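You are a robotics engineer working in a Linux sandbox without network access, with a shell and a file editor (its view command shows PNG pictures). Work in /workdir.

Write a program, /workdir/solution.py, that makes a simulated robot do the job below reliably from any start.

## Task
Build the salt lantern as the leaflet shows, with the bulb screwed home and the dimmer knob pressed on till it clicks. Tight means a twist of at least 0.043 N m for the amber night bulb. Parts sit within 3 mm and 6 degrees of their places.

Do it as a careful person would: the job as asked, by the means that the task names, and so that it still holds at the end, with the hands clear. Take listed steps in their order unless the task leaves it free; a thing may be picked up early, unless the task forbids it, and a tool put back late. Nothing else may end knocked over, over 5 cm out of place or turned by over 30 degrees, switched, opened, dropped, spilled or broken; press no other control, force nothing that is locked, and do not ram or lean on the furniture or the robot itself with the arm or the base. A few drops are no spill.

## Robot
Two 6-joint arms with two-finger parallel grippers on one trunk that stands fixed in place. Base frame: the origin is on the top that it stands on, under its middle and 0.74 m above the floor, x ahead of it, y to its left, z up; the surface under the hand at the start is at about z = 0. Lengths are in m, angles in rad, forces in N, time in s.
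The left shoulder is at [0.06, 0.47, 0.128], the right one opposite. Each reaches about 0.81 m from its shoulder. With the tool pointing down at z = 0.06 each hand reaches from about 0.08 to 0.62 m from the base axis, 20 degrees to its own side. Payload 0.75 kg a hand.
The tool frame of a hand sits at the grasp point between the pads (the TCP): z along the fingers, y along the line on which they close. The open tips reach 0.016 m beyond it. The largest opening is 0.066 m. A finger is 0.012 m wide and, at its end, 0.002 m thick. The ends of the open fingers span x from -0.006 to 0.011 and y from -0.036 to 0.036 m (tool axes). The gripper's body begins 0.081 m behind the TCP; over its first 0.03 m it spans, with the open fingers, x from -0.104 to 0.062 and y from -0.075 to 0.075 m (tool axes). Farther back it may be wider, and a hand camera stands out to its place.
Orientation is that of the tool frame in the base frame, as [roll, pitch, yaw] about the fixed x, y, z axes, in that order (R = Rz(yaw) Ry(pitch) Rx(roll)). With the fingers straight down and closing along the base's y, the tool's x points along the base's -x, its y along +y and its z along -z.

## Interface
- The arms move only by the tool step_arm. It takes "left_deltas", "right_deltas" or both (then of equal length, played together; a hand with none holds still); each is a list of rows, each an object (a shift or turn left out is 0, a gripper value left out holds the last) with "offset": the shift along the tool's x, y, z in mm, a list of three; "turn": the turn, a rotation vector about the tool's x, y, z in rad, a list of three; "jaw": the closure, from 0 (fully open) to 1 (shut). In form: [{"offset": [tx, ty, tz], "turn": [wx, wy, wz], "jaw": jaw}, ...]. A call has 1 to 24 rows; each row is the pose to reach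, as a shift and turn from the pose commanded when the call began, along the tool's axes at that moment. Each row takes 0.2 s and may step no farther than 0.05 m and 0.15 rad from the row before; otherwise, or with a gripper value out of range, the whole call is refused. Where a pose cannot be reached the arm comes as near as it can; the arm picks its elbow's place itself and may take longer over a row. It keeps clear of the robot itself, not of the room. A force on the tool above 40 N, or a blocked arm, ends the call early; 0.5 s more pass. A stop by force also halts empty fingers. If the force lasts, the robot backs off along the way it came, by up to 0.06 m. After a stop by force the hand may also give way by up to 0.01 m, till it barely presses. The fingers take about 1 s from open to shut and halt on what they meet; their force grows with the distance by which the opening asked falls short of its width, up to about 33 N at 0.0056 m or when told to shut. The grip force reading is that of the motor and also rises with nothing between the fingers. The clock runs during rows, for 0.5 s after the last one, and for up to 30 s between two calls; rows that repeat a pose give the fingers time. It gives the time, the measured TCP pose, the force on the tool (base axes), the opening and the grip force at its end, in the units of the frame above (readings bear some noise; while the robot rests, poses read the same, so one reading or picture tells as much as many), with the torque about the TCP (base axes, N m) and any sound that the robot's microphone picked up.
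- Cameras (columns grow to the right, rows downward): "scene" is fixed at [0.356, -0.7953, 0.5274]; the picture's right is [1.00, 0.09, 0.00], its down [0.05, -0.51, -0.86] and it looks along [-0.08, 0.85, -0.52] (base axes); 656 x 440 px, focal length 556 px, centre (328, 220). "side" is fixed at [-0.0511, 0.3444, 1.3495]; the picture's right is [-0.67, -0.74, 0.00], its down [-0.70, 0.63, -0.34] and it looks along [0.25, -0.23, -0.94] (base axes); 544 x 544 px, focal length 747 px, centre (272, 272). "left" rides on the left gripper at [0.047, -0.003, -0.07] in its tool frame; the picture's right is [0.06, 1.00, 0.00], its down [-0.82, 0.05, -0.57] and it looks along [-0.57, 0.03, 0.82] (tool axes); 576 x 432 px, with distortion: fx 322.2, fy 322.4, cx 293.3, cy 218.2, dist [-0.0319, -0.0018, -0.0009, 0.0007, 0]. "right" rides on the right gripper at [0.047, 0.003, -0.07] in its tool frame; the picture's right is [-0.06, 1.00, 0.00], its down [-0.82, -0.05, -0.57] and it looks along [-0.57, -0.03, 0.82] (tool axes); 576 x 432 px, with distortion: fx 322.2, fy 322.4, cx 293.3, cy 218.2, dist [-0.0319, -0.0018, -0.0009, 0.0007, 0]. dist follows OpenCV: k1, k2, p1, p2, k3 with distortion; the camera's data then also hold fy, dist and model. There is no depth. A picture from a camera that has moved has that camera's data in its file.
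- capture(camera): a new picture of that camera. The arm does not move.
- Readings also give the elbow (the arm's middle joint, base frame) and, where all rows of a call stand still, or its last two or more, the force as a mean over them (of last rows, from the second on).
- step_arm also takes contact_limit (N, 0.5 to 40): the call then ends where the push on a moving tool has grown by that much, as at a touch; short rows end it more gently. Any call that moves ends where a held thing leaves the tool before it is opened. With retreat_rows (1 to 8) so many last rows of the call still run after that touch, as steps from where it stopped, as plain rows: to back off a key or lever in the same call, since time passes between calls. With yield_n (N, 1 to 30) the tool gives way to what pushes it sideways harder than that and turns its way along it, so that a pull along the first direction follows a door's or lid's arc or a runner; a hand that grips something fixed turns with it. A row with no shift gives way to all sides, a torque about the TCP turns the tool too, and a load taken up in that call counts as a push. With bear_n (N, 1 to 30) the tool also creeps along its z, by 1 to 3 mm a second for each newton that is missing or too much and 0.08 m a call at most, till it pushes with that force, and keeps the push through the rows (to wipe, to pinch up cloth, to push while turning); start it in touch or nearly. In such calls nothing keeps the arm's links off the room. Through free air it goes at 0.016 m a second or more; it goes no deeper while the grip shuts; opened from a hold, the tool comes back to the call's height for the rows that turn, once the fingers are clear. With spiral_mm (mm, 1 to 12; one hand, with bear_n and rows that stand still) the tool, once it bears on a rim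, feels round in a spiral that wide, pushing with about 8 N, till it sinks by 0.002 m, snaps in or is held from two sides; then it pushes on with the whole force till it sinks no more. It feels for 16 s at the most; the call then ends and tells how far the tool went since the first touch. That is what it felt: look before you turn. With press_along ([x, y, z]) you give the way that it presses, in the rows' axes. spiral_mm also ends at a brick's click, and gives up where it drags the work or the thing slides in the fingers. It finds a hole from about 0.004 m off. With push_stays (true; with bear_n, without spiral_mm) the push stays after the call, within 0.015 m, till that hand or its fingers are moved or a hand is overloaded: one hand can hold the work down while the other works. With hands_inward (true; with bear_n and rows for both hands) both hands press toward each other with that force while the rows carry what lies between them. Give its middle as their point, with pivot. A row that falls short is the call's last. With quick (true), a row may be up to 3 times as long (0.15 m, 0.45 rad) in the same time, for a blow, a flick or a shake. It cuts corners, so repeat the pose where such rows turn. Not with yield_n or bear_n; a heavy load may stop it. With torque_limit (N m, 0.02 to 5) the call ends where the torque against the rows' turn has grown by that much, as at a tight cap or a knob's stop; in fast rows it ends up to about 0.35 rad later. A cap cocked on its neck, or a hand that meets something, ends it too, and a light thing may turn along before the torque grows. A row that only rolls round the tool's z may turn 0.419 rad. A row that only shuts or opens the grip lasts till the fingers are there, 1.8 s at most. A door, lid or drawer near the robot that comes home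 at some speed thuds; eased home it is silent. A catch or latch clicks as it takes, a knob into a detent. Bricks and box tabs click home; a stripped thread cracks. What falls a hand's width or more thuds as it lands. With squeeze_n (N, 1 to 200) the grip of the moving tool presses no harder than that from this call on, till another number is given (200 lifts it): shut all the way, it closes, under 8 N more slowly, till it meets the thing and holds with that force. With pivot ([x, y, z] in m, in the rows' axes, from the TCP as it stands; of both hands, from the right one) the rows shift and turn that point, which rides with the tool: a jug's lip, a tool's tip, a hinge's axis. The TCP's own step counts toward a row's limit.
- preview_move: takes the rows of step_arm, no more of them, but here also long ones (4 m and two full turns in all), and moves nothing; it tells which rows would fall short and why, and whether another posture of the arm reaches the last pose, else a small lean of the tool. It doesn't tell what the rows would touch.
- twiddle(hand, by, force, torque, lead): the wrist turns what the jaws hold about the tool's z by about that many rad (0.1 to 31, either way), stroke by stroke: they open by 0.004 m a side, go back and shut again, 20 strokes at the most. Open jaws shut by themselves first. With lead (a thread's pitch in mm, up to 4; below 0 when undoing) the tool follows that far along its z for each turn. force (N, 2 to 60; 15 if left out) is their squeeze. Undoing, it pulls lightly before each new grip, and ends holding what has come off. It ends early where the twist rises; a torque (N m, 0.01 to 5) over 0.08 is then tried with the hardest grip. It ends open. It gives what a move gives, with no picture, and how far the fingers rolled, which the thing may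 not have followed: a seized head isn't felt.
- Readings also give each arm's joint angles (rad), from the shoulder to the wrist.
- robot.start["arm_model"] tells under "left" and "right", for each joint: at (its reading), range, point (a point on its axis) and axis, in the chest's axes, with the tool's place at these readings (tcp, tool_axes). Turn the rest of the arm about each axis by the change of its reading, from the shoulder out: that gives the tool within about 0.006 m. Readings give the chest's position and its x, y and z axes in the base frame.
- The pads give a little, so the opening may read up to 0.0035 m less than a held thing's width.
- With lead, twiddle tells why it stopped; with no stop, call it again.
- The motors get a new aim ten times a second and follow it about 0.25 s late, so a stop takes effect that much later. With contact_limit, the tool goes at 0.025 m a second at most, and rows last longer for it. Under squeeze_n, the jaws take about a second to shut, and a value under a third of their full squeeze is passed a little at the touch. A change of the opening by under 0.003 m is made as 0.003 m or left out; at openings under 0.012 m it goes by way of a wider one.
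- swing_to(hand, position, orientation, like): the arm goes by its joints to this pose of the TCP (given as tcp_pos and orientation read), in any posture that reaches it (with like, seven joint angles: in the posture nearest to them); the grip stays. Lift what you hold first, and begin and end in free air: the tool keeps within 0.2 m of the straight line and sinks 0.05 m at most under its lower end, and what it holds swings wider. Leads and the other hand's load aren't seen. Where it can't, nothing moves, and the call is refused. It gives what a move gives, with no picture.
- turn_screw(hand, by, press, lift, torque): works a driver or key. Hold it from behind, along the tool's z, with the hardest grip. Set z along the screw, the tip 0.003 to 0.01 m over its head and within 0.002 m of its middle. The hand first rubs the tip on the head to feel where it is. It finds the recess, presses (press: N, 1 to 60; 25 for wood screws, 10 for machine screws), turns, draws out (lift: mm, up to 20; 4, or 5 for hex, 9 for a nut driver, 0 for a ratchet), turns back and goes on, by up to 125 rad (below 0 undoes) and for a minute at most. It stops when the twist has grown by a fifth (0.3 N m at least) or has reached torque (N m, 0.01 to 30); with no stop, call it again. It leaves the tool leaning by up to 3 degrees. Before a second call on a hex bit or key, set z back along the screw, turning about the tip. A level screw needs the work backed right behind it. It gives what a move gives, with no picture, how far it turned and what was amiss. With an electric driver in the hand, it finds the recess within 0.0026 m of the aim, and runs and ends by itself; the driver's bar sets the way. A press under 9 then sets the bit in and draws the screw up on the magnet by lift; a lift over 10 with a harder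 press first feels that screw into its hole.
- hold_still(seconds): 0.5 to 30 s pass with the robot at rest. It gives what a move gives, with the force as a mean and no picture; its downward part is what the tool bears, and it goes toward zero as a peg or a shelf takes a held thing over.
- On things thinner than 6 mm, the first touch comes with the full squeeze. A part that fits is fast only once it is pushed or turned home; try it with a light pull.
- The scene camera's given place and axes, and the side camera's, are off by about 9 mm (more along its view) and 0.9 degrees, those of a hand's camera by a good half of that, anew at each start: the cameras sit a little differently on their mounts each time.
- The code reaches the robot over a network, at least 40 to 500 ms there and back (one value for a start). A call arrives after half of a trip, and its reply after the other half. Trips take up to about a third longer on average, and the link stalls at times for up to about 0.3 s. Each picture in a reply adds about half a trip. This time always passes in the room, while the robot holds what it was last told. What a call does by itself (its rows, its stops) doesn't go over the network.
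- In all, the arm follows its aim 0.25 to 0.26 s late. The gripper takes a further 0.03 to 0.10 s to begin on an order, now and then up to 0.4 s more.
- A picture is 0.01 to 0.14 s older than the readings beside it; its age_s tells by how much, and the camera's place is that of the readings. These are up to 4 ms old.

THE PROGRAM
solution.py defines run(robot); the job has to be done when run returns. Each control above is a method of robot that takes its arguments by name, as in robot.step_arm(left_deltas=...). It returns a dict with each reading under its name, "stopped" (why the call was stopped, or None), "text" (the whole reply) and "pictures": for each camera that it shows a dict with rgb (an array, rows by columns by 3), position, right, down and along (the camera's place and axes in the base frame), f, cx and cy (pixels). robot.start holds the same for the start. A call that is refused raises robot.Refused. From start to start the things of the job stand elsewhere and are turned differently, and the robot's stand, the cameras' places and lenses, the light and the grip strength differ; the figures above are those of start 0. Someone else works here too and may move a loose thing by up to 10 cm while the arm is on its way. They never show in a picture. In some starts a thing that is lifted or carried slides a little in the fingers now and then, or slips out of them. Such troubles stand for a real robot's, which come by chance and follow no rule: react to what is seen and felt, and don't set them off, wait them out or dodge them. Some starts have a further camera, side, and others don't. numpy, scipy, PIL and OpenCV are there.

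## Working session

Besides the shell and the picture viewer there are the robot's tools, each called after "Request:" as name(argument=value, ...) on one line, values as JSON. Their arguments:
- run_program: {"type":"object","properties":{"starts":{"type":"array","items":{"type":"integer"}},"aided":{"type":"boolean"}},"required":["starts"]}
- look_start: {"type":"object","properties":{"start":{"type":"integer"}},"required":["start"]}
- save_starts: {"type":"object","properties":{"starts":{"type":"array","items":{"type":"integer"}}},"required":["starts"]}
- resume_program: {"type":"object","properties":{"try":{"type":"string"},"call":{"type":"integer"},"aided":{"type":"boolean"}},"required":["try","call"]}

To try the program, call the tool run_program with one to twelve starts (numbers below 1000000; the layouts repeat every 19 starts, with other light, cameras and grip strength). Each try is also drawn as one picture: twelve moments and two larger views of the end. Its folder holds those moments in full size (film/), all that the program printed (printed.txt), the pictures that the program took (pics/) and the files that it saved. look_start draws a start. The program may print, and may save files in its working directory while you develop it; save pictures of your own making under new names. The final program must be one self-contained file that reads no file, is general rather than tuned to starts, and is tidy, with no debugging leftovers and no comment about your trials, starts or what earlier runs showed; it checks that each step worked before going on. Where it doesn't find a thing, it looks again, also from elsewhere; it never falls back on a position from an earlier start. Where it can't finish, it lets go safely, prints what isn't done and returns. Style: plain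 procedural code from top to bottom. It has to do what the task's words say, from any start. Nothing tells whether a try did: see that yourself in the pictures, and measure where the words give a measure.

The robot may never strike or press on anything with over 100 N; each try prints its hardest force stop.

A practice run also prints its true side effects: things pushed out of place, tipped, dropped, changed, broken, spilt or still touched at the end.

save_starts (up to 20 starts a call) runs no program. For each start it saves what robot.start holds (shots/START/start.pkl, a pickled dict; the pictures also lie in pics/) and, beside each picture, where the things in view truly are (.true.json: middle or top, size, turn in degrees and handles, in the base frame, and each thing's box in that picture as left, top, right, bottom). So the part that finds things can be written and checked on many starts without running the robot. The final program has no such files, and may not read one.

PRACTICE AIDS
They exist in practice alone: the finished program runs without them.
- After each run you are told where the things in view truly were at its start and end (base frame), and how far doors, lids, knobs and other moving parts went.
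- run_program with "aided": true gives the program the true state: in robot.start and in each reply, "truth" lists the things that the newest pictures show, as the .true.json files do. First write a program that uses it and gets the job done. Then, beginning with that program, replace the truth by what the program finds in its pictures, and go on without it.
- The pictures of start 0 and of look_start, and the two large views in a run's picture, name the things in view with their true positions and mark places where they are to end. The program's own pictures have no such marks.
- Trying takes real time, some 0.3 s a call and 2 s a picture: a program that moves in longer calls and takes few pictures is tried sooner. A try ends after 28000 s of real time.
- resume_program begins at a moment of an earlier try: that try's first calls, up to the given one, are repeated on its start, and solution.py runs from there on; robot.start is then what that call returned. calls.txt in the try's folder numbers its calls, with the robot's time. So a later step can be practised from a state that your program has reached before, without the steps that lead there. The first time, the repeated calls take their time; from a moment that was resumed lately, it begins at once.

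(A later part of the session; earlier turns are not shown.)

View /workdir/v/m.png

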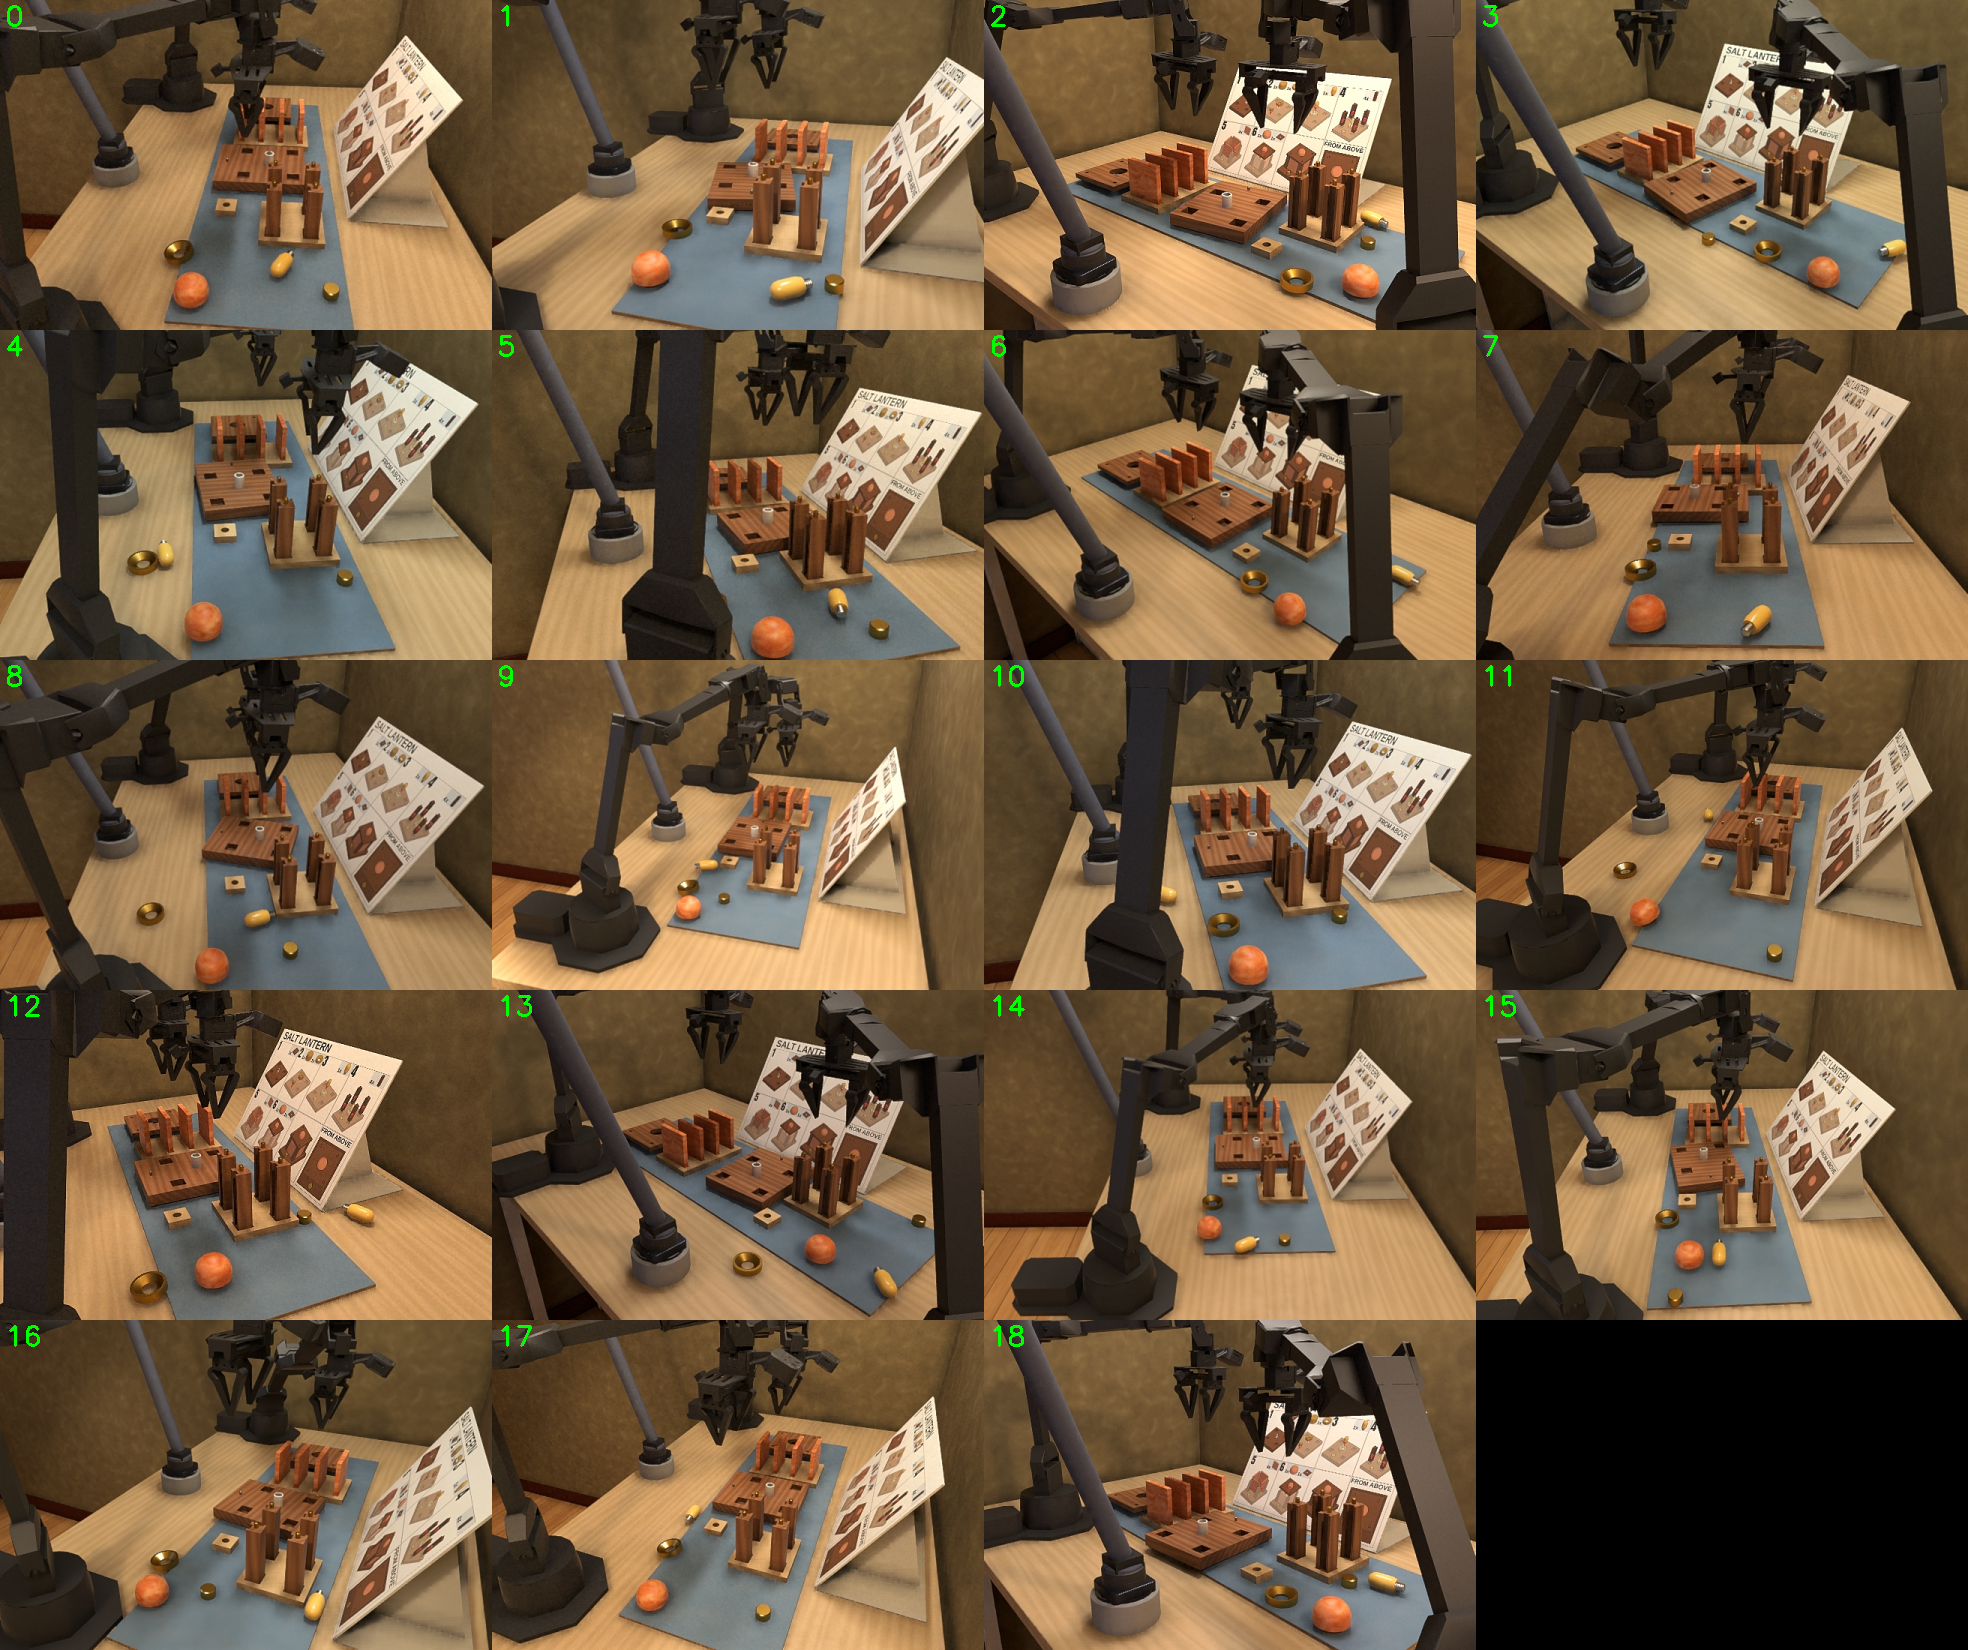

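```bash
cd /workdir; cat > tools/table.py <<'E'
import pickle,json,glob,numpy as np,cv2
def truth(i):
    T={}
    for f in glob.glob(f'shots/{i}/pics/*.true.json'):
        for t in json.load(open(f))['things']:
            T[(t['name'],tuple(t['centre']))]=t
    return list(T.values())
if __name__=='__main__':
  for i in range(19):
    T=truth(i); g=lambda n:[t for t in T if n in t['name']][0]
    print(i,*[f"{n}:{g(n)['centre'][0]:.3f},{g(n)['centre'][1]:.3f},{g(n)['centre'][2]:.3f} y{g(n)['yaw']:.0f} t{g(n)['tilt']}|" for n in ['board','leaflet','plinth','bulb','knob','refl','dome']])
E
python3 tools/table.py; python3 -c "
import cv2
a=cv2.imread('shots/2/pics/000_scene.png'); cv2.imwrite('v/a.png',cv2.resize(a,None,fx=2.5,fy=2.5,interpolation=cv2.INTER_CUBIC))"
```

```text
0 board:0.350,0.026,0.011 y-90 t0| leaflet:0.614,0.080,0.133 y-92 t0| plinth:0.332,0.027,0.034 y-90 t0| bulb:0.383,-0.273,0.019 y68 t90| knob:0.458,-0.324,0.014 y37 t0| refl:0.200,-0.252,0.011 y133 t11| dome:0.240,-0.346,0.027 y77 t0|
1 board:0.356,0.050,0.011 y-90 t0| leaflet:0.618,0.028,0.133 y-90 t0| plinth:0.304,0.042,0.034 y12 t0| bulb:0.434,-0.283,0.019 y44 t90| knob:0.488,-0.254,0.014 y-160 t0| refl:0.218,-0.157,0.012 y-29 t0| dome:0.237,-0.296,0.027 y-46 t0|
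2 board:0.345,0.000,0.011 y-90 t0| leaflet:0.623,0.023,0.133 y-90 t0| plinth:0.340,-0.007,0.034 y100 t0| bulb:0.482,-0.254,0.019 y-106 t90| knob:0.394,-0.278,0.014 y101 t0| refl:0.216,-0.237,0.012 y-37 t0| dome:0.258,-0.323,0.027 y-63 t0|
3 board:0.358,0.096,0.011 y-90 t0| leaflet:0.611,0.100,0.133 y-90 t0| plinth:0.325,0.108,0.034 y-100 t0| bulb:0.383,-0.314,0.019 y155 t90| knob:0.204,-0.020,0.008 y-113 t0| refl:0.241,-0.134,0.012 y18 t0| dome:0.239,-0.249,0.027 y-99 t0|
4 board:0.306,0.000,0.011 y-90 t0| leaflet:0.567,0.030,0.133 y-89 t0| plinth:0.261,0.007,0.034 y-174 t0| bulb:0.119,-0.193,0.013 y11 t90| knob:0.413,-0.284,0.014 y-40 t0| refl:0.082,-0.208,0.006 y4 t0| dome:0.184,-0.365,0.027 y120 t0|
5 board:0.298,0.009,0.011 y-91 t0| leaflet:0.566,0.035,0.133 y-90 t0| plinth:0.315,-0.011,0.034 y96 t0| bulb:0.314,-0.299,0.019 y-86 t90| knob:0.342,-0.362,0.014 y-178 t0| refl:0.134,-0.241,0.009 y23 t7| dome:0.193,-0.357,0.027 y-139 t0|
6 board:0.350,0.053,0.011 y-91 t0| leaflet:0.616,0.064,0.133 y-92 t0| plinth:0.332,0.053,0.034 y-91 t0| bulb:0.418,-0.353,0.019 y-142 t90| knob:0.372,-0.336,0.014 y54 t0| refl:0.216,-0.159,0.012 y176 t0| dome:0.195,-0.256,0.025 y61 t14|
7 board:0.306,0.100,0.011 y-90 t0| leaflet:0.563,0.184,0.133 y-89 t0| plinth:0.255,0.133,0.034 y90 t0| bulb:0.359,-0.288,0.019 y-175 t90| knob:0.179,-0.058,0.014 y-143 t0| refl:0.172,-0.143,0.012 y84 t0| dome:0.210,-0.280,0.027 y-162 t0|
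8 board:0.356,-0.049,0.011 y-90 t0| leaflet:0.621,-0.090,0.133 y-90 t0| plinth:0.331,-0.048,0.034 y-112 t0| bulb:0.314,-0.300,0.019 y-28 t90| knob:0.355,-0.377,0.014 y-175 t0| refl:0.107,-0.251,0.006 y134 t0| dome:0.222,-0.399,0.027 y-175 t0|
9 board:0.307,0.010,0.011 y-90 t0| leaflet:0.562,-0.021,0.133 y-90 t0| plinth:0.264,0.010,0.034 y178 t0| bulb:0.177,-0.175,0.019 y-162 t90| knob:0.261,-0.297,0.014 y6 t0| refl:0.165,-0.271,0.011 y-177 t12| dome:0.201,-0.365,0.027 y8 t0|
10 board:0.307,0.003,0.011 y-90 t0| leaflet:0.567,-0.008,0.133 y-90 t0| plinth:0.289,0.003,0.034 y-90 t0| bulb:0.103,-0.128,0.013 y47 t90| knob:0.388,-0.265,0.014 y-15 t0| refl:0.195,-0.248,0.012 y176 t0| dome:0.207,-0.366,0.027 y171 t0|
11 board:0.306,0.000,0.011 y-90 t0| leaflet:0.564,-0.024,0.133 y-91 t0| plinth:0.288,0.000,0.034 y-90 t0| bulb:0.139,0.091,0.013 y-155 t90| knob:0.410,-0.381,0.014 y-52 t0| refl:0.042,-0.220,0.006 y-109 t0| dome:0.159,-0.355,0.026 y132 t18|
12 board:0.346,0.048,0.011 y-90 t0| leaflet:0.606,0.045,0.133 y-88 t0| plinth:0.328,0.048,0.034 y-90 t0| bulb:0.566,-0.211,0.013 y-156 t90| knob:0.471,-0.186,0.014 y-80 t0| refl:0.184,-0.252,0.009 y30 t7| dome:0.275,-0.272,0.027 y-90 t0|
13 board:0.308,0.108,0.011 y-90 t0| leaflet:0.561,0.100,0.133 y-90 t0| plinth:0.329,0.079,0.034 y96 t0| bulb:0.235,-0.294,0.019 y52 t90| knob:0.443,-0.248,0.014 y52 t0| refl:0.111,-0.101,0.006 y-58 t0| dome:0.218,-0.176,0.027 y164 t0|
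14 board:0.346,0.057,0.011 y-89 t0| leaflet:0.617,0.043,0.133 y-89 t0| plinth:0.328,0.056,0.034 y-89 t0| bulb:0.304,-0.352,0.019 y36 t90| knob:0.386,-0.334,0.014 y146 t0| refl:0.226,-0.187,0.012 y37 t0| dome:0.221,-0.302,0.027 y141 t0|
15 board:0.306,0.000,0.011 y-90 t0| leaflet:0.567,0.001,0.133 y-89 t0| plinth:0.269,-0.002,0.034 y10 t0| bulb:0.292,-0.312,0.019 y95 t90| knob:0.214,-0.406,0.014 y-12 t0| refl:0.184,-0.202,0.012 y-109 t0| dome:0.236,-0.320,0.027 y-90 t0|
16 board:0.306,-0.050,0.011 y-90 t0| leaflet:0.564,-0.123,0.133 y-89 t0| plinth:0.262,-0.042,0.034 y-96 t0| bulb:0.434,-0.290,0.019 y149 t90| knob:0.261,-0.330,0.014 y23 t0| refl:0.144,-0.286,0.009 y-52 t7| dome:0.182,-0.376,0.027 y120 t0|
17 board:0.356,-0.050,0.011 y-90 t0| leaflet:0.617,-0.078,0.133 y-91 t0| plinth:0.338,-0.050,0.034 y-90 t0| bulb:0.202,-0.168,0.013 y-87 t90| knob:0.448,-0.382,0.014 y-115 t0| refl:0.214,-0.293,0.012 y136 t13| dome:0.257,-0.424,0.027 y95 t0|
18 board:0.306,0.100,0.011 y-90 t0| leaflet:0.564,0.089,0.133 y-89 t0| plinth:0.252,0.121,0.034 y95 t0| bulb:0.352,-0.218,0.019 y-90 t90| knob:0.320,-0.169,0.014 y109 t0| refl:0.202,-0.126,0.012 y-172 t0| dome:0.202,-0.222,0.027 y-132 t0|
```

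View /workdir/v/a.png

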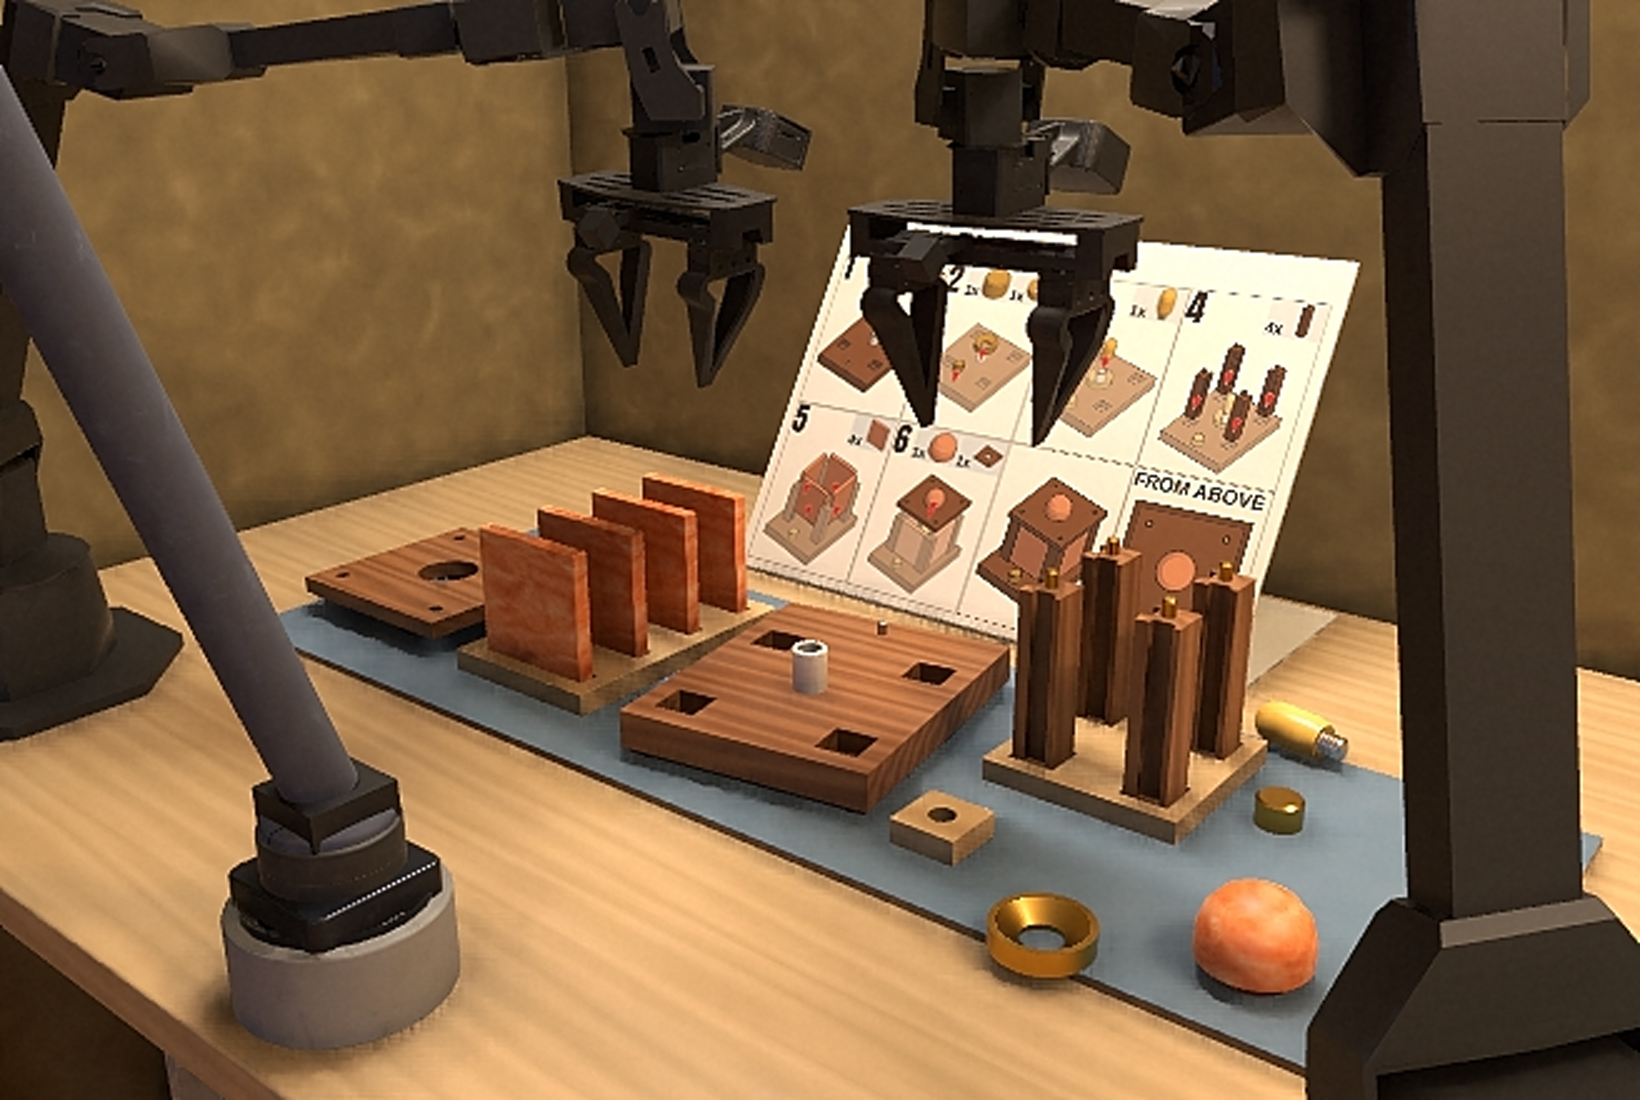

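Request:
look_start(start=2)

```text
time: 0.0
left_tcp_pos: [0.3324, 0.1175, 0.2266]
left_orientation: [3.129, -0.009, 3.136]
left_force: [-0.4, 1.0, 0.1]
left_wrist_torque: [0.03, 0.0, -0.04]
left_finger_gap: 0.0659
left_gripper_force: 0.0
left_joint angles: [0.913, 0.318, 0.0, 1.147, 0.002, 1.693, 0.906]
left_elbow: [0.152, 0.3509, 0.3949]
right_tcp_pos: [0.3289, -0.1289, 0.2274]
right_orientation: [-3.133, -0.009, -3.138]
right_force: [0.2, -0.3, -0.5]
right_wrist_torque: [0.03, 0.03, 0.01]
right_finger_gap: 0.0659
right_gripper_force: 0.0
right_joint angles: [0.902, 0.272, 0.0, 1.211, 0.002, 1.67, 0.899]
right_elbow: [0.146, -0.3619, 0.4009]
chest position: [0.0, 0.0001, 0.128]
chest axes: [[1.0, 0.0, 0.0], [0.0, 1.0, 0.0], [0.0, 0.0, 1.0]]
pictures: runs/002_start2/pics/000_scene.png, runs/002_start2/pics/000_right.png, runs/002_start2/pics/000_left.png, runs/002_start2/pics/000_side.png
```

```bash
cd /workdir; ls -R . | head -40; ls runs/*
```

```text
.:
pics
runs
shots
start0
tools
v

./pics:

./runs:
002_start2

./runs/002_start2:
pics

./runs/002_start2/pics:
000_left.json
000_left.png
000_right.json
000_right.png
000_scene.json
000_scene.png
000_side.json
000_side.png

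./shots:
0
1
10
11
12
13
14
15
16
17
18
2
3
pics
```

View /workdir/runs/002_start2/pics/000_side.png

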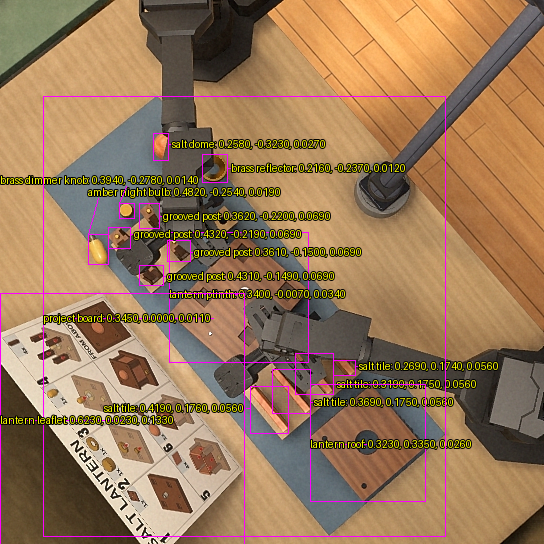

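```bash
cd /workdir; cat > tools/base.py <<'E'
import numpy as np, cv2, pickle, time
from scipy.spatial.transform import Rotation as Rot
def rpy(o): return Rot.from_euler('xyz',o).as_matrix()
def rv(v): return Rot.from_rotvec(v).as_matrix()
def Rz(a): return rv([0,0,a])
def Ry(a): return rv([0,a,0])
def Rx(a): return rv([a,0,0])
DOWN=np.diag([-1.,1,-1])
S={}
LOG=[]
def note(r,tag=''):
    for k,v in r.items():
        if k not in('pictures',): S[k]=v
    LOG.append((tag,r))
    return r
def pose(h): return np.array(S[h+'_tcp_pos']),rpy(S[h+'_orientation'])
def move(robot,h,p,R,jaw=None,speed=0.04,**kw):
    p0,R0=pose(h)
    d=R0.T@(np.array(p)-p0); w=Rot.from_matrix(R0.T@R).as_rotvec()
    n=int(max(1,np.ceil(np.linalg.norm(d)/speed),np.ceil(np.linalg.norm(w)/0.14)))
    if n>24:
        move(robot,h,p0+(np.array(p)-p0)/2,R0@rv(w/2),jaw,speed,**kw); return move(robot,h,p,R,jaw,speed,**kw)
    rows=[{'offset':list(map(float,d*1000*(i+1)/n)),'turn':list(map(float,w*(i+1)/n))} for i in range(n)]
    if jaw is not None:
        for r in rows: r['jaw']=jaw
    t=time.time()
    r=note(robot.step_arm(**{h+'_deltas':rows},**kw),'move')
    p1,R1=pose(h)
    print('move',h,np.round(p,4),'err',np.round((p1-p)*1000,1),np.round(np.degrees(Rot.from_matrix(R1@R.T).as_rotvec()),1),r['stopped'],'t',r['time'],'F',r[h+'_force'],list(r.get('pictures',{})),round(time.time()-t,2))
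    return r
def cap(robot,c,tag=''):
    t=time.time()
    r=note(robot.capture(camera=c),'cap'+tag); print('cap',c,tag,round(time.time()-t,2),list(r['pictures'])); return r
def dump():
    pickle.dump(LOG,open('log.pkl','wb'))
E
cat tools/base.py > solution.py; cat >> solution.py <<'E'
def run(robot):
    note(robot.start,'start')
    print([a for a in dir(robot) if not a.startswith('_')])
    T=robot.start['truth']
    print(type(T)); 
    if isinstance(T,dict): print(T.keys())
    r=move(robot,'left',[0.25,0.36,0.25],DOWN)
    print(r['text']); print(r.keys())
    # leaflet: camera looks roughly along its normal
    R=Rz(np.pi)@DOWN
    for y in (-0.10,0.0):
        move(robot,'right',[0.42,y,0.22],Ry(-0.45)@DOWN)
        r=cap(robot,'right','leaf')
    print(r['text'],r.keys())
    move(robot,'right',[0.47,-0.08,0.21],Ry(-0.45)@DOWN); cap(robot,'right')
    move(robot,'right',[0.47,0.02,0.21],Ry(-0.45)@DOWN); cap(robot,'right')
    move(robot,'right',[0.47,0.10,0.21],Ry(-0.45)@DOWN); cap(robot,'right')
    move(robot,'right',[0.34,-0.01,0.2],DOWN); cap(robot,'right')
    move(robot,'right',[0.34,-0.01,0.12],DOWN); cap(robot,'right')
    move(robot,'right',[0.42,0.0,0.09],DOWN); cap(robot,'right')
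    move(robot,'right',[0.40,-0.0,0.2],DOWN)
    move(robot,'right',[0.40,-0.185,0.2],DOWN); cap(robot,'right')
    move(robot,'right',[0.40,-0.185,0.17],Ry(0.5)@DOWN); cap(robot,'right')
    move(robot,'right',[0.28,-0.25,0.2],DOWN); cap(robot,'right')
    move(robot,'left',[0.33,0.335,0.15],DOWN); cap(robot,'left')
    cap(robot,'scene');cap(robot,'side')
    dump()
E
```

```text
(no output)
```

Request:
run_program(starts=[2], aided=true)

```text
start 2: the program ran to its end; ended at 26 s after 28 calls; force stops 0; side effects: none; picture: runs/003_start2/film.png
truly, at the start (base frame, m): lantern plinth middle [0.34, -0.007, 0.034], turned 100.0 degrees; brass reflector middle [0.216, -0.237, 0.012], turned -37.0 degrees; grooved post middle [0.361, -0.15, 0.069], turned -90.0 degrees; grooved post middle [0.362, -0.22, 0.069], turned -90.0 degrees; grooved post middle [0.431, -0.149, 0.069], turned -90.0 degrees; grooved post middle [0.432, -0.219, 0.069], turned -90.0 degrees; salt tile middle [0.269, 0.174, 0.056], turned -90.0 degrees; salt tile middle [0.319, 0.175, 0.056], turned -90.0 degrees; salt tile middle [0.369, 0.175, 0.056], turned -90.0 degrees; salt tile middle [0.419, 0.176, 0.056], turned -90.0 degrees; lantern roof middle [0.323, 0.335, 0.026], turned -90.0 degrees; salt dome middle [0.258, -0.323, 0.027], turned -63.0 degrees; amber night bulb middle [0.482, -0.254, 0.019], turned -106.0 degrees; brass dimmer knob middle [0.394, -0.278, 0.014], turned 101.0 degrees; project board middle [0.345, 0.0, 0.011], turned -90.0 degrees; lantern leaflet middle [0.623, 0.023, 0.133], turned -90.0 degrees
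truly, at the end (base frame, m): lantern plinth middle [0.34, -0.007, 0.034], turned 100.0 degrees; brass reflector middle [0.216, -0.237, 0.012], turned -37.0 degrees; grooved post middle [0.361, -0.15, 0.069], turned -90.0 degrees; grooved post middle [0.362, -0.22, 0.069], turned -90.0 degrees; grooved post middle [0.431, -0.149, 0.069], turned -90.0 degrees; grooved post middle [0.432, -0.219, 0.069], turned -90.0 degrees; salt tile middle [0.269, 0.174, 0.056], turned -90.0 degrees; salt tile middle [0.319, 0.175, 0.056], turned -90.0 degrees; salt tile middle [0.369, 0.175, 0.056], turned -90.0 degrees; salt tile middle [0.419, 0.176, 0.056], turned -90.0 degrees; lantern roof middle [0.323, 0.335, 0.026], turned -90.0 degrees; salt dome middle [0.258, -0.323, 0.027], turned -63.0 degrees; amber night bulb middle [0.482, -0.254, 0.019], turned -106.0 degrees; brass dimmer knob middle [0.394, -0.278, 0.014], turned 101.0 degrees; project board middle [0.345, 0.0, 0.011], turned -90.0 degrees; lantern leaflet middle [0.623, 0.023, 0.133], turned -90.0 degrees
.899]
right_elbow: [0.146, -0.3619, 0.4009]
left joints allow a turn about the tool's z of: [3.491, -2.443]
chest position: [0.0, 0.0001, 0.128]
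chest axes: [[1.0, 0.0, 0.0], [0.0, 1.0, 0.0], [0.0, 0.0, 1.0]]
dict_keys(['stopped', 'text', 'time', 'left_tcp_pos', 'left_orientation', 'left_force', 'left_wrist_torque', 'left_finger_gap', 'left_gripper_force', 'left_joint angles', 'left_elbow', 'right_tcp_pos', 'right_orientation', 'right_force', 'right_wrist_torque', 'right_finger_gap', 'right_gripper_force', 'right_joint angles', 'right_elbow', "left joints allow a turn about the tool's z of", 'chest position', 'chest axes', 'truth', 'pictures'])
move right [ 0.42 -0.1   0.22] err [-2.2 -3.3  1.7] [ 0.   0.5 -0.2] None t 3.6 F [-2.7, -2.6, -1.6] [] 0.91
cap right leaf 0.83 ['right']
move right [0.42 0.   0.22] err [-0.2 -1.   1.6] [ 0.2 -0.8  0.4] None t 5.3 F [-1.0, -3.2, -1.3] [] 0.81
cap right leaf 0.99 ['right']
taken dict_keys(['stopped', 'text', 'taken', 'truth', 'pictures'])
move right [ 0.47 -0.08  0.21] err [  3.8  -3.4 -13.4] [-1.2  1.3 -0.5] None t 7.1 F [4.7, 5.6, 1.8] [] 0.86
cap right  0.67 ['right']
move right [0.47 0.02 0.21] err [ -0.7 -48.3   7.8] [ 1.2 -0.6  0.2] None t 8.7 F [-0.7, -0.8, 0.2] [] 0.8
cap right  0.61 ['right']
move right [0.47 0.1  0.21] err [  -0.4 -128.2    4. ] [ 0.8 -0.4 -0. ] None t 10.2 F [-1.0, -0.8, 0.9] [] 0.74
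cap right  0.67 ['right']
move right [ 0.34 -0.01  0.2 ] err [  1.1   2.8 -14. ] [-1.3 -0.   0.1] None t 12.1 F [2.7, 5.1, 0.8] [] 0.97
cap right  0.57 ['right']
move right [ 0.34 -0.01  0.12] err [-1.9 -1.7 -0.2] [-0.5  0.6  0.1] None t 13.6 F [3.8, 6.4, -0.1] [] 0.69
cap right  0.62 ['right']
move right [0.42 0.   0.09] err [-11.1  -1.9  24.2] [ 1.9 -1.  -0.2] None t 15.4 F [-0.6, -1.1, 0.2] [] 0.86
cap right  0.59 ['right']
move right [ 0.4 -0.   0.2] err [  7.6  -3.5 -86.3] [ 1.4 -0.6 -0.2] None t 16.6 F [-0.8, -1.0, 1.5] [] 0.7
move right [ 0.4   -0.185  0.2  ] err [ 3.1  1.2 -9.4] [-0.   0.6 -0.2] None t 18.8 F [3.7, 2.5, 1.2] [] 1.18
cap right  0.62 ['right']
move right [ 0.4   -0.185  0.17 ] err [-2.4 -2.3  7.7] [ 0.2 -0.7  0.4] None t 20.8 F [-4.2, -2.6, -1.9] [] 0.96
cap right  0.85 ['right']
move right [ 0.28 -0.25  0.2 ] err [-1.   1.9 -0.9] [0.2 0.9 0. ] None t 22.7 F [1.8, 0.7, 0.9] [] 1.01
cap right  0.67 ['right']
move left [0.33  0.335 0.15 ] err [-0.5  0.5  3.4] [-0.4 -0.1 -0.2] None t 24.6 F [0.1, -0.8, 0.7] [] 0.97
cap left  0.71 ['left']
cap scene  0.71 ['scene']
cap side  0.67 ['side']
```

```bash
cd /workdir/runs/003_start2; ls . pics film; cat calls.txt; head -60 printed.txt; python3 -c "
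import pickle
L=pickle.load(open('log.pkl','rb'))
for t,r in L:
    if t=='move': print(r['text'].split('right_elbow')[1][:600]); print(len(r['truth']))
"
```

```text
.:
calls.txt
film
film.png
log.pkl
pics
printed.txt
solution.py

film:
00_0s.png
01_5s.png
02_5s.png
03_10s.png
04_10s.png
05_16s.png
06_16s.png
07_21s.png
08_21s.png
09_25s.png
10_25s.png
11_26s.png

pics:
000_left.json
000_left.png
000_right.json
000_right.png
000_scene.json
000_scene.png
000_side.json
000_side.png
003_right.json
003_right.png
006_right.json
006_right.png
008_right.json
008_right.png
010_right.json
010_right.png
012_right.json
012_right.png
015_right.json
015_right.png
017_right.json
017_right.png
019_right.json
019_right.png
023_right.json
023_right.png
026_right.json
026_right.png
028_right.json
028_right.png
030_left.json
030_left.png
031_scene.json
031_scene.png
032_side.json
032_side.png
1 2.1 s step_arm
2 3.6 s step_arm
3 3.8 s capture
4 5.3 s step_arm
5 5.6 s capture
6 7.1 s step_arm
7 7.3 s capture
8 8.7 s step_arm
9 8.9 s capture
10 10.2 s step_arm
11 10.4 s capture
12 12.1 s step_arm
13 12.3 s capture
14 13.6 s step_arm
15 13.8 s capture
16 15.4 s step_arm
17 15.6 s capture
18 16.6 s step_arm
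19 18.8 s step_arm
20 19.0 s capture
21 20.8 s step_arm
22 21.0 s capture
23 22.7 s step_arm
24 22.9 s capture
25 24.6 s step_arm
26 24.8 s capture
27 25.2 s capture
28 25.5 s capture
['Refused', 'start']
<class 'list'>
move left [0.25 0.36 0.25] err [ 0.9 -1.4  0.2] [-0.6 -0.1 -0. ] None t 2.1 F [2.7, -1.6, 0.7] [] 1.27
time: 2.1
left_tcp_pos: [0.2509, 0.3586, 0.2502]
left_orientation: [-3.131, 0.002, 3.141]
left_force: [2.7, -1.6, 0.7]
left_wrist_torque: [-0.06, -0.09, 0.01]
left_finger_gap: 0.0659
left_gripper_force: 0.1
left_joint angles: [0.52, -0.457, 0.0, 1.941, 0.009, 1.653, 0.518]
left_elbow: [-0.009, 0.509, 0.4229]
right_tcp_pos: [0.3286, -0.1287, 0.2274]
right_orientation: [-3.133, -0.01, -3.138]
right_force: [-0.4, -0.7, 0.2]
right_wrist_torque: [0.01, -0.04, -0.01]
right_finger_gap: 0.0659
right_gripper_force: 0.0
right_joint angles: [0.902, 0.272, 0.0, 1.211, 0.003, 1.672, 0.899]
right_elbow: [0.146, -0.3619, 0.4009]
left joints allow a turn about the tool's z of: [3.491, -2.443]
chest position: [0.0, 0.0001, 0.128]
chest axes: [[1.0, 0.0, 0.0], [0.0, 1.0, 0.0], [0.0, 0.0, 1.0]]
dict_keys(['stopped', 'text', 'time', 'left_tcp_pos', 'left_orientation', 'left_force', 'left_wrist_torque', 'left_finger_gap', 'left_gripper_force', 'left_joint angles', 'left_elbow', 'right_tcp_pos', 'right_orientation', 'right_force', 'right_wrist_torque', 'right_finger_gap', 'right_gripper_force', 'right_joint angles', 'right_elbow', "left joints allow a turn about the tool's z of", 'chest position', 'chest axes', 'truth', 'pictures'])
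move right [ 0.42 -0.1   0.22] err [-2.2 -3.3  1.7] [ 0.   0.5 -0.2] None t 3.6 F [-2.7, -2.6, -1.6] [] 0.91
cap right leaf 0.83 ['right']
move right [0.42 0.   0.22] err [-0.2 -1.   1.6] [ 0.2 -0.8  0.4] None t 5.3 F [-1.0, -3.2, -1.3] [] 0.81
cap right leaf 0.99 ['right']
taken dict_keys(['stopped', 'text', 'taken', 'truth', 'pictures'])
move right [ 0.47 -0.08  0.21] err [  3.8  -3.4 -13.4] [-1.2  1.3 -0.5] None t 7.1 F [4.7, 5.6, 1.8] [] 0.86
cap right  0.67 ['right']
move right [0.47 0.02 0.21] err [ -0.7 -48.3   7.8] [ 1.2 -0.6  0.2] None t 8.7 F [-0.7, -0.8, 0.2] [] 0.8
cap right  0.61 ['right']
move right [0.47 0.1  0.21] err [  -0.4 -128.2    4. ] [ 0.8 -0.4 -0. ] None t 10.2 F [-1.0, -0.8, 0.9] [] 0.74
cap right  0.67 ['right']
move right [ 0.34 -0.01  0.2 ] err [  1.1   2.8 -14. ] [-1.3 -0.   0.1] None t 12.1 F [2.7, 5.1, 0.8] [] 0.97
cap right  0.57 ['right']
move right [ 0.34 -0.01  0.12] err [-1.9 -1.7 -0.2] [-0.5  0.6  0.1] None t 13.6 F [3.8, 6.4, -0.1] [] 0.69
cap right  0.62 ['right']
move right [0.42 0.   0.09] err [-11.1  -1.9  24.2] [ 1.9 -1.  -0.2] None t 15.4 F [-0.6, -1.1, 0.2] [] 0.86
cap right  0.59 ['right']
move right [ 0.4 -0.   0.2] err [  7.6  -3.5 -86.3] [ 1.4 -0.6 -0.2] None t 16.6 F [-0.8, -1.0, 1.5] [] 0.7
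move right [ 0.4   -0.185  0.2  ] err [ 3.1  1.2 -9.4] [-0.   0.6 -0.2] None t 18.8 F [3.7, 2.5, 1.2] [] 1.18
cap right  0.62 ['right']
move right [ 0.4   -0.185  0.17 ] err [-2.4 -2.3  7.7] [ 0.2 -0.7  0.4] None t 20.8 F [-4.2, -2.6, -1.9] [] 0.96
cap right  0.85 ['right']
move right [ 0.28 -0.25  0.2 ] err [-1.   1.9 -0.9] [0.2 0.9 0. ] None t 22.7 F [1.8, 0.7, 0.9] [] 1.01
cap right  0.67 ['right']
move left [0.33  0.335 0.15 ] err [-0.5  0.5  3.4] [-0.4 -0.1 -0.2] None t 24.6 F [0.1, -0.8, 0.7] [] 0.97
cap left  0.71 ['left']
cap scene  0.71 ['scene']
cap side  0.67 ['side']
: [0.146, -0.3619, 0.4009]
left joints allow a turn about the tool's z of: [3.491, -2.443]
chest position: [0.0, 0.0001, 0.128]
chest axes: [[1.0, 0.0, 0.0], [0.0, 1.0, 0.0], [0.0, 0.0, 1.0]]
16
: [0.1538, -0.344, 0.3901]
right joints allow a turn about the tool's z of: [2.094, -4.014]
chest position: [0.0, 0.0001, 0.128]
chest axes: [[1.0, 0.0, 0.0], [0.0, 1.0, 0.0], [0.0, 0.0, 1.0]]
16
: [0.1932, -0.2398, 0.2801]
right hand out of reach, approached as far as the arm can: row 3 (row 3: the arm is stretched; short by 0.006 m and 0.0 rad)
right joints allow a turn about the tool's z of: [2.094, -3.84]
chest position: [0.0, 0.0001, 0.128]
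chest axes: [[1.0, 0.0, 0.0], [0.0, 1.0, 0.0], [0.0, 0.0, 1.0]]
16
: [0.198, -0.306, 0.346]
right joints allow a turn about the tool's z of: [2.094, -3.84]
chest position: [0.0, 0.0001, 0.128]
chest axes: [[1.0, 0.0, 0.0], [0.0, 1.0, 0.0], [0.0, 0.0, 1.0]]
16
: [0.219, -0.2531, 0.2729]
right hand out of reach, approached as far as the arm can: row 2 (row 2: the arm is stretched; short by 0.016 m and 0.0 rad)
right joints allow a turn about the tool's z of: [2.094, -3.84]
chest position: [0.0, 0.0001, 0.128]
chest axes: [[1.0, 0.0, 0.0], [0.0, 1.0, 0.0], [0.0, 0.0, 1.0]]
16
: [0.2209, -0.2501, 0.2668]
right hand out of reach, approached as far as the arm can: row 1 (row 1: the arm is stretched; short by 0.031 m and 0.0 rad)
right joints allow a turn about the tool's z of: [2.094, -3.84]
chest position: [0.0, 0.0001, 0.128]
chest axes: [[1.0, 0.0, 0.0], [0.0, 1.0, 0.0], [0.0, 0.0, 1.0]]
16
: [0.196, -0.2441, 0.2839]
right joints allow a turn about the tool's z of: [1.92, -4.014]
chest position: [0.0, 0.0001, 0.128]
chest axes: [[1.0, 0.0, 0.0], [0.0, 1.0, 0.0], [0.0, 0.0, 1.0]]
16
: [0.1838, -0.2662, 0.319]
right joints allow a turn about the tool's z of: [1.92, -4.014]
chest position: [0.0, 0.0001, 0.128]
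chest axes: [[1.0, 0.0, 0.0], [0.0, 1.0, 0.0], [0.0, 0.0, 1.0]]
16
: [0.2329, -0.2388, 0.229]
right hand out of reach, approached as far as the arm can: row 3 (row 3: the arm is stretched; short by 0.014 m and 0.0 rad)
right joints allow a turn about the tool's z of: [2.094, -3.84]
chest position: [0.0, 0.0001, 0.128]
chest axes: [[1.0, 0.0, 0.0], [0.0, 1.0, 0.0], [0.0, 0.0, 1.0]]
16
: [0.2341, -0.2381, 0.225]
right hand out of reach, approached as far as the arm can: row 1 (row 1: the arm is stretched; short by 0.025 m and 0.017 rad)
right joints allow a turn about the tool's z of: [2.094, -3.84]
chest position: [0.0, 0.0001, 0.128]
chest axes: [[1.0, 0.0, 0.0], [0.0, 1.0, 0.0], [0.0, 0.0, 1.0]]
16
: [0.1739, -0.375, 0.395]
right joints allow a turn about the tool's z of: [2.269, -3.665]
chest position: [0.0, 0.0001, 0.128]
chest axes: [[1.0, 0.0, 0.0], [0.0, 1.0, 0.0], [0.0, 0.0, 1.0]]
16
: [0.2399, -0.352, 0.3449]
right joints allow a turn about the tool's z of: [2.269, -3.665]
chest position: [0.0, 0.0001, 0.128]
chest axes: [[1.0, 0.0, 0.0], [0.0, 1.0, 0.0], [0.0, 0.0, 1.0]]
16
: [0.0711, -0.4591, 0.433]
right joints allow a turn about the tool's z of: [2.269, -3.84]
chest position: [0.0, 0.0001, 0.128]
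chest axes: [[1.0, 0.0, 0.0], [0.0, 1.0, 0.0], [0.0, 0.0, 1.0]]
16
: [0.07, -0.4601, 0.434]
left joints allow a turn about the tool's z of: [3.491, -2.443]
chest position: [0.0, 0.0001, 0.128]
chest axes: [[1.0, 0.0, 0.0], [0.0, 1.0, 0.0], [0.0, 0.0, 1.0]]
16
```

View /workdir/runs/003_start2/film.png

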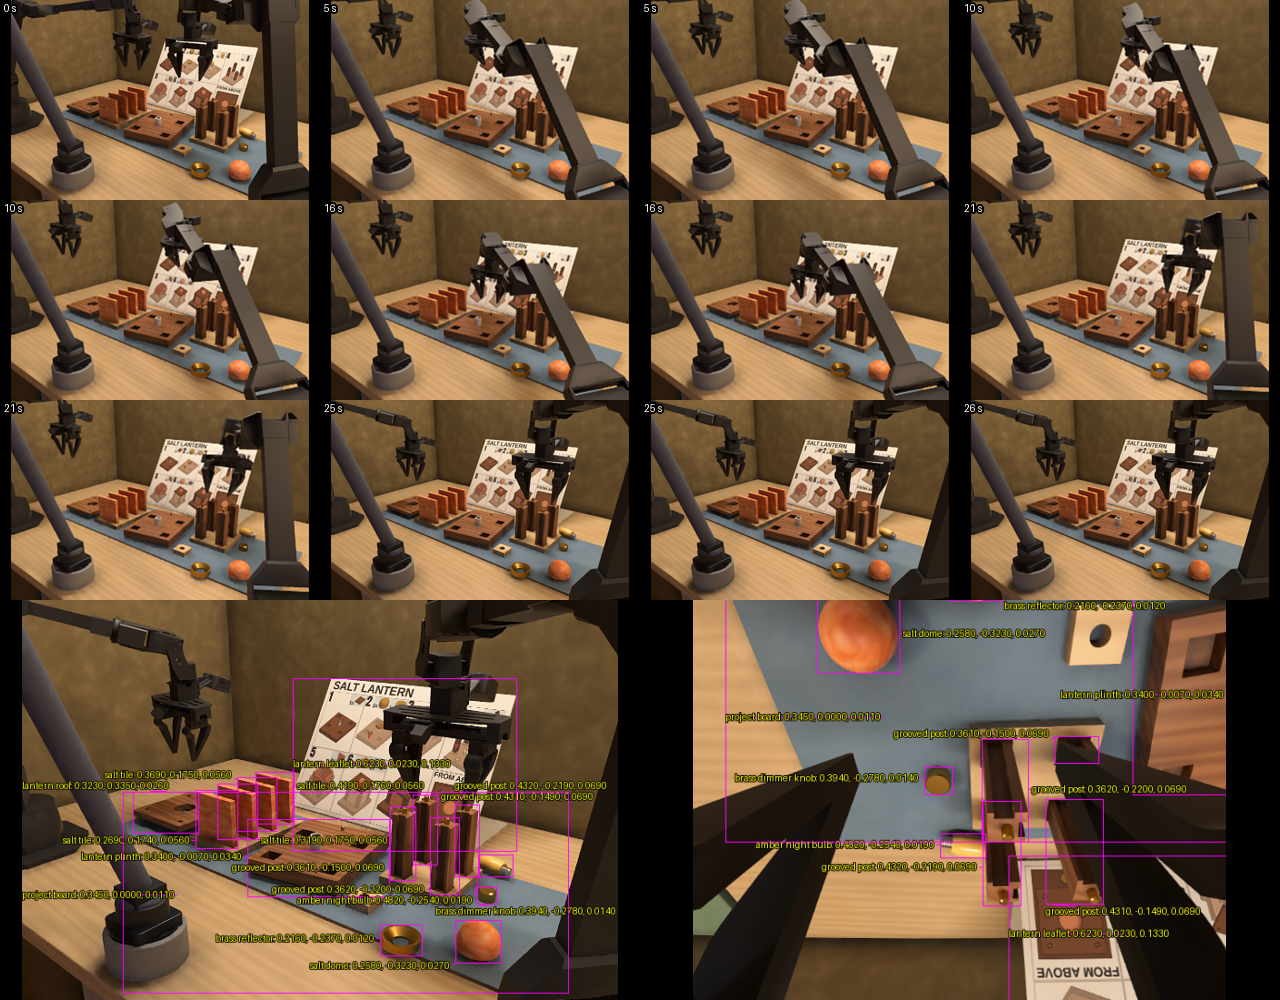

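```bash
cd /workdir; cat > tools/mont.py <<'E'
import sys,cv2,numpy as np
def mont(ims,cols,scale=1,out='v/m.png',labels=None):
    o=[]
    for i,a in enumerate(ims):
        a=cv2.resize(a,None,fx=scale,fy=scale,interpolation=cv2.INTER_CUBIC if scale>1 else cv2.INTER_AREA)
        if labels: cv2.putText(a,str(labels[i]),(5,18),0,0.55,(0,255,0),1,cv2.LINE_AA)
        o.append(a)
    H=max(a.shape[0] for a in o);W=max(a.shape[1] for a in o)
    o=[np.pad(a,((0,H-a.shape[0]),(0,W-a.shape[1]),(0,0))) for a in o]
    while len(o)%cols:o.append(o[0]*0)
    cv2.imwrite(out,np.vstack([np.hstack(o[i:i+cols]) for i in range(0,len(o),cols)]))
if __name__=='__main__':
    out,cols,scale=sys.argv[1],int(sys.argv[2]),float(sys.argv[3]); fs=sys.argv[4:]
    mont([cv2.imread(f) for f in fs],cols,scale,out,[f.split('/')[-1] for f in fs])
E
python3 -c "
import cv2,sys
sys.path.insert(0,'tools')
from mont import mont
P='runs/003_start2/pics/'
mont([cv2.imread(P+f+'_right.png')[::-1,::-1].copy() for f in ['003','006','010','012']],2,1.7,'v/a.png')
mont([cv2.imread(P+f+'.png') for f in ['017_right','023_right','026_right','030_left']],2,1.7,'v/b.png')
"
```

```text
(no output)
```

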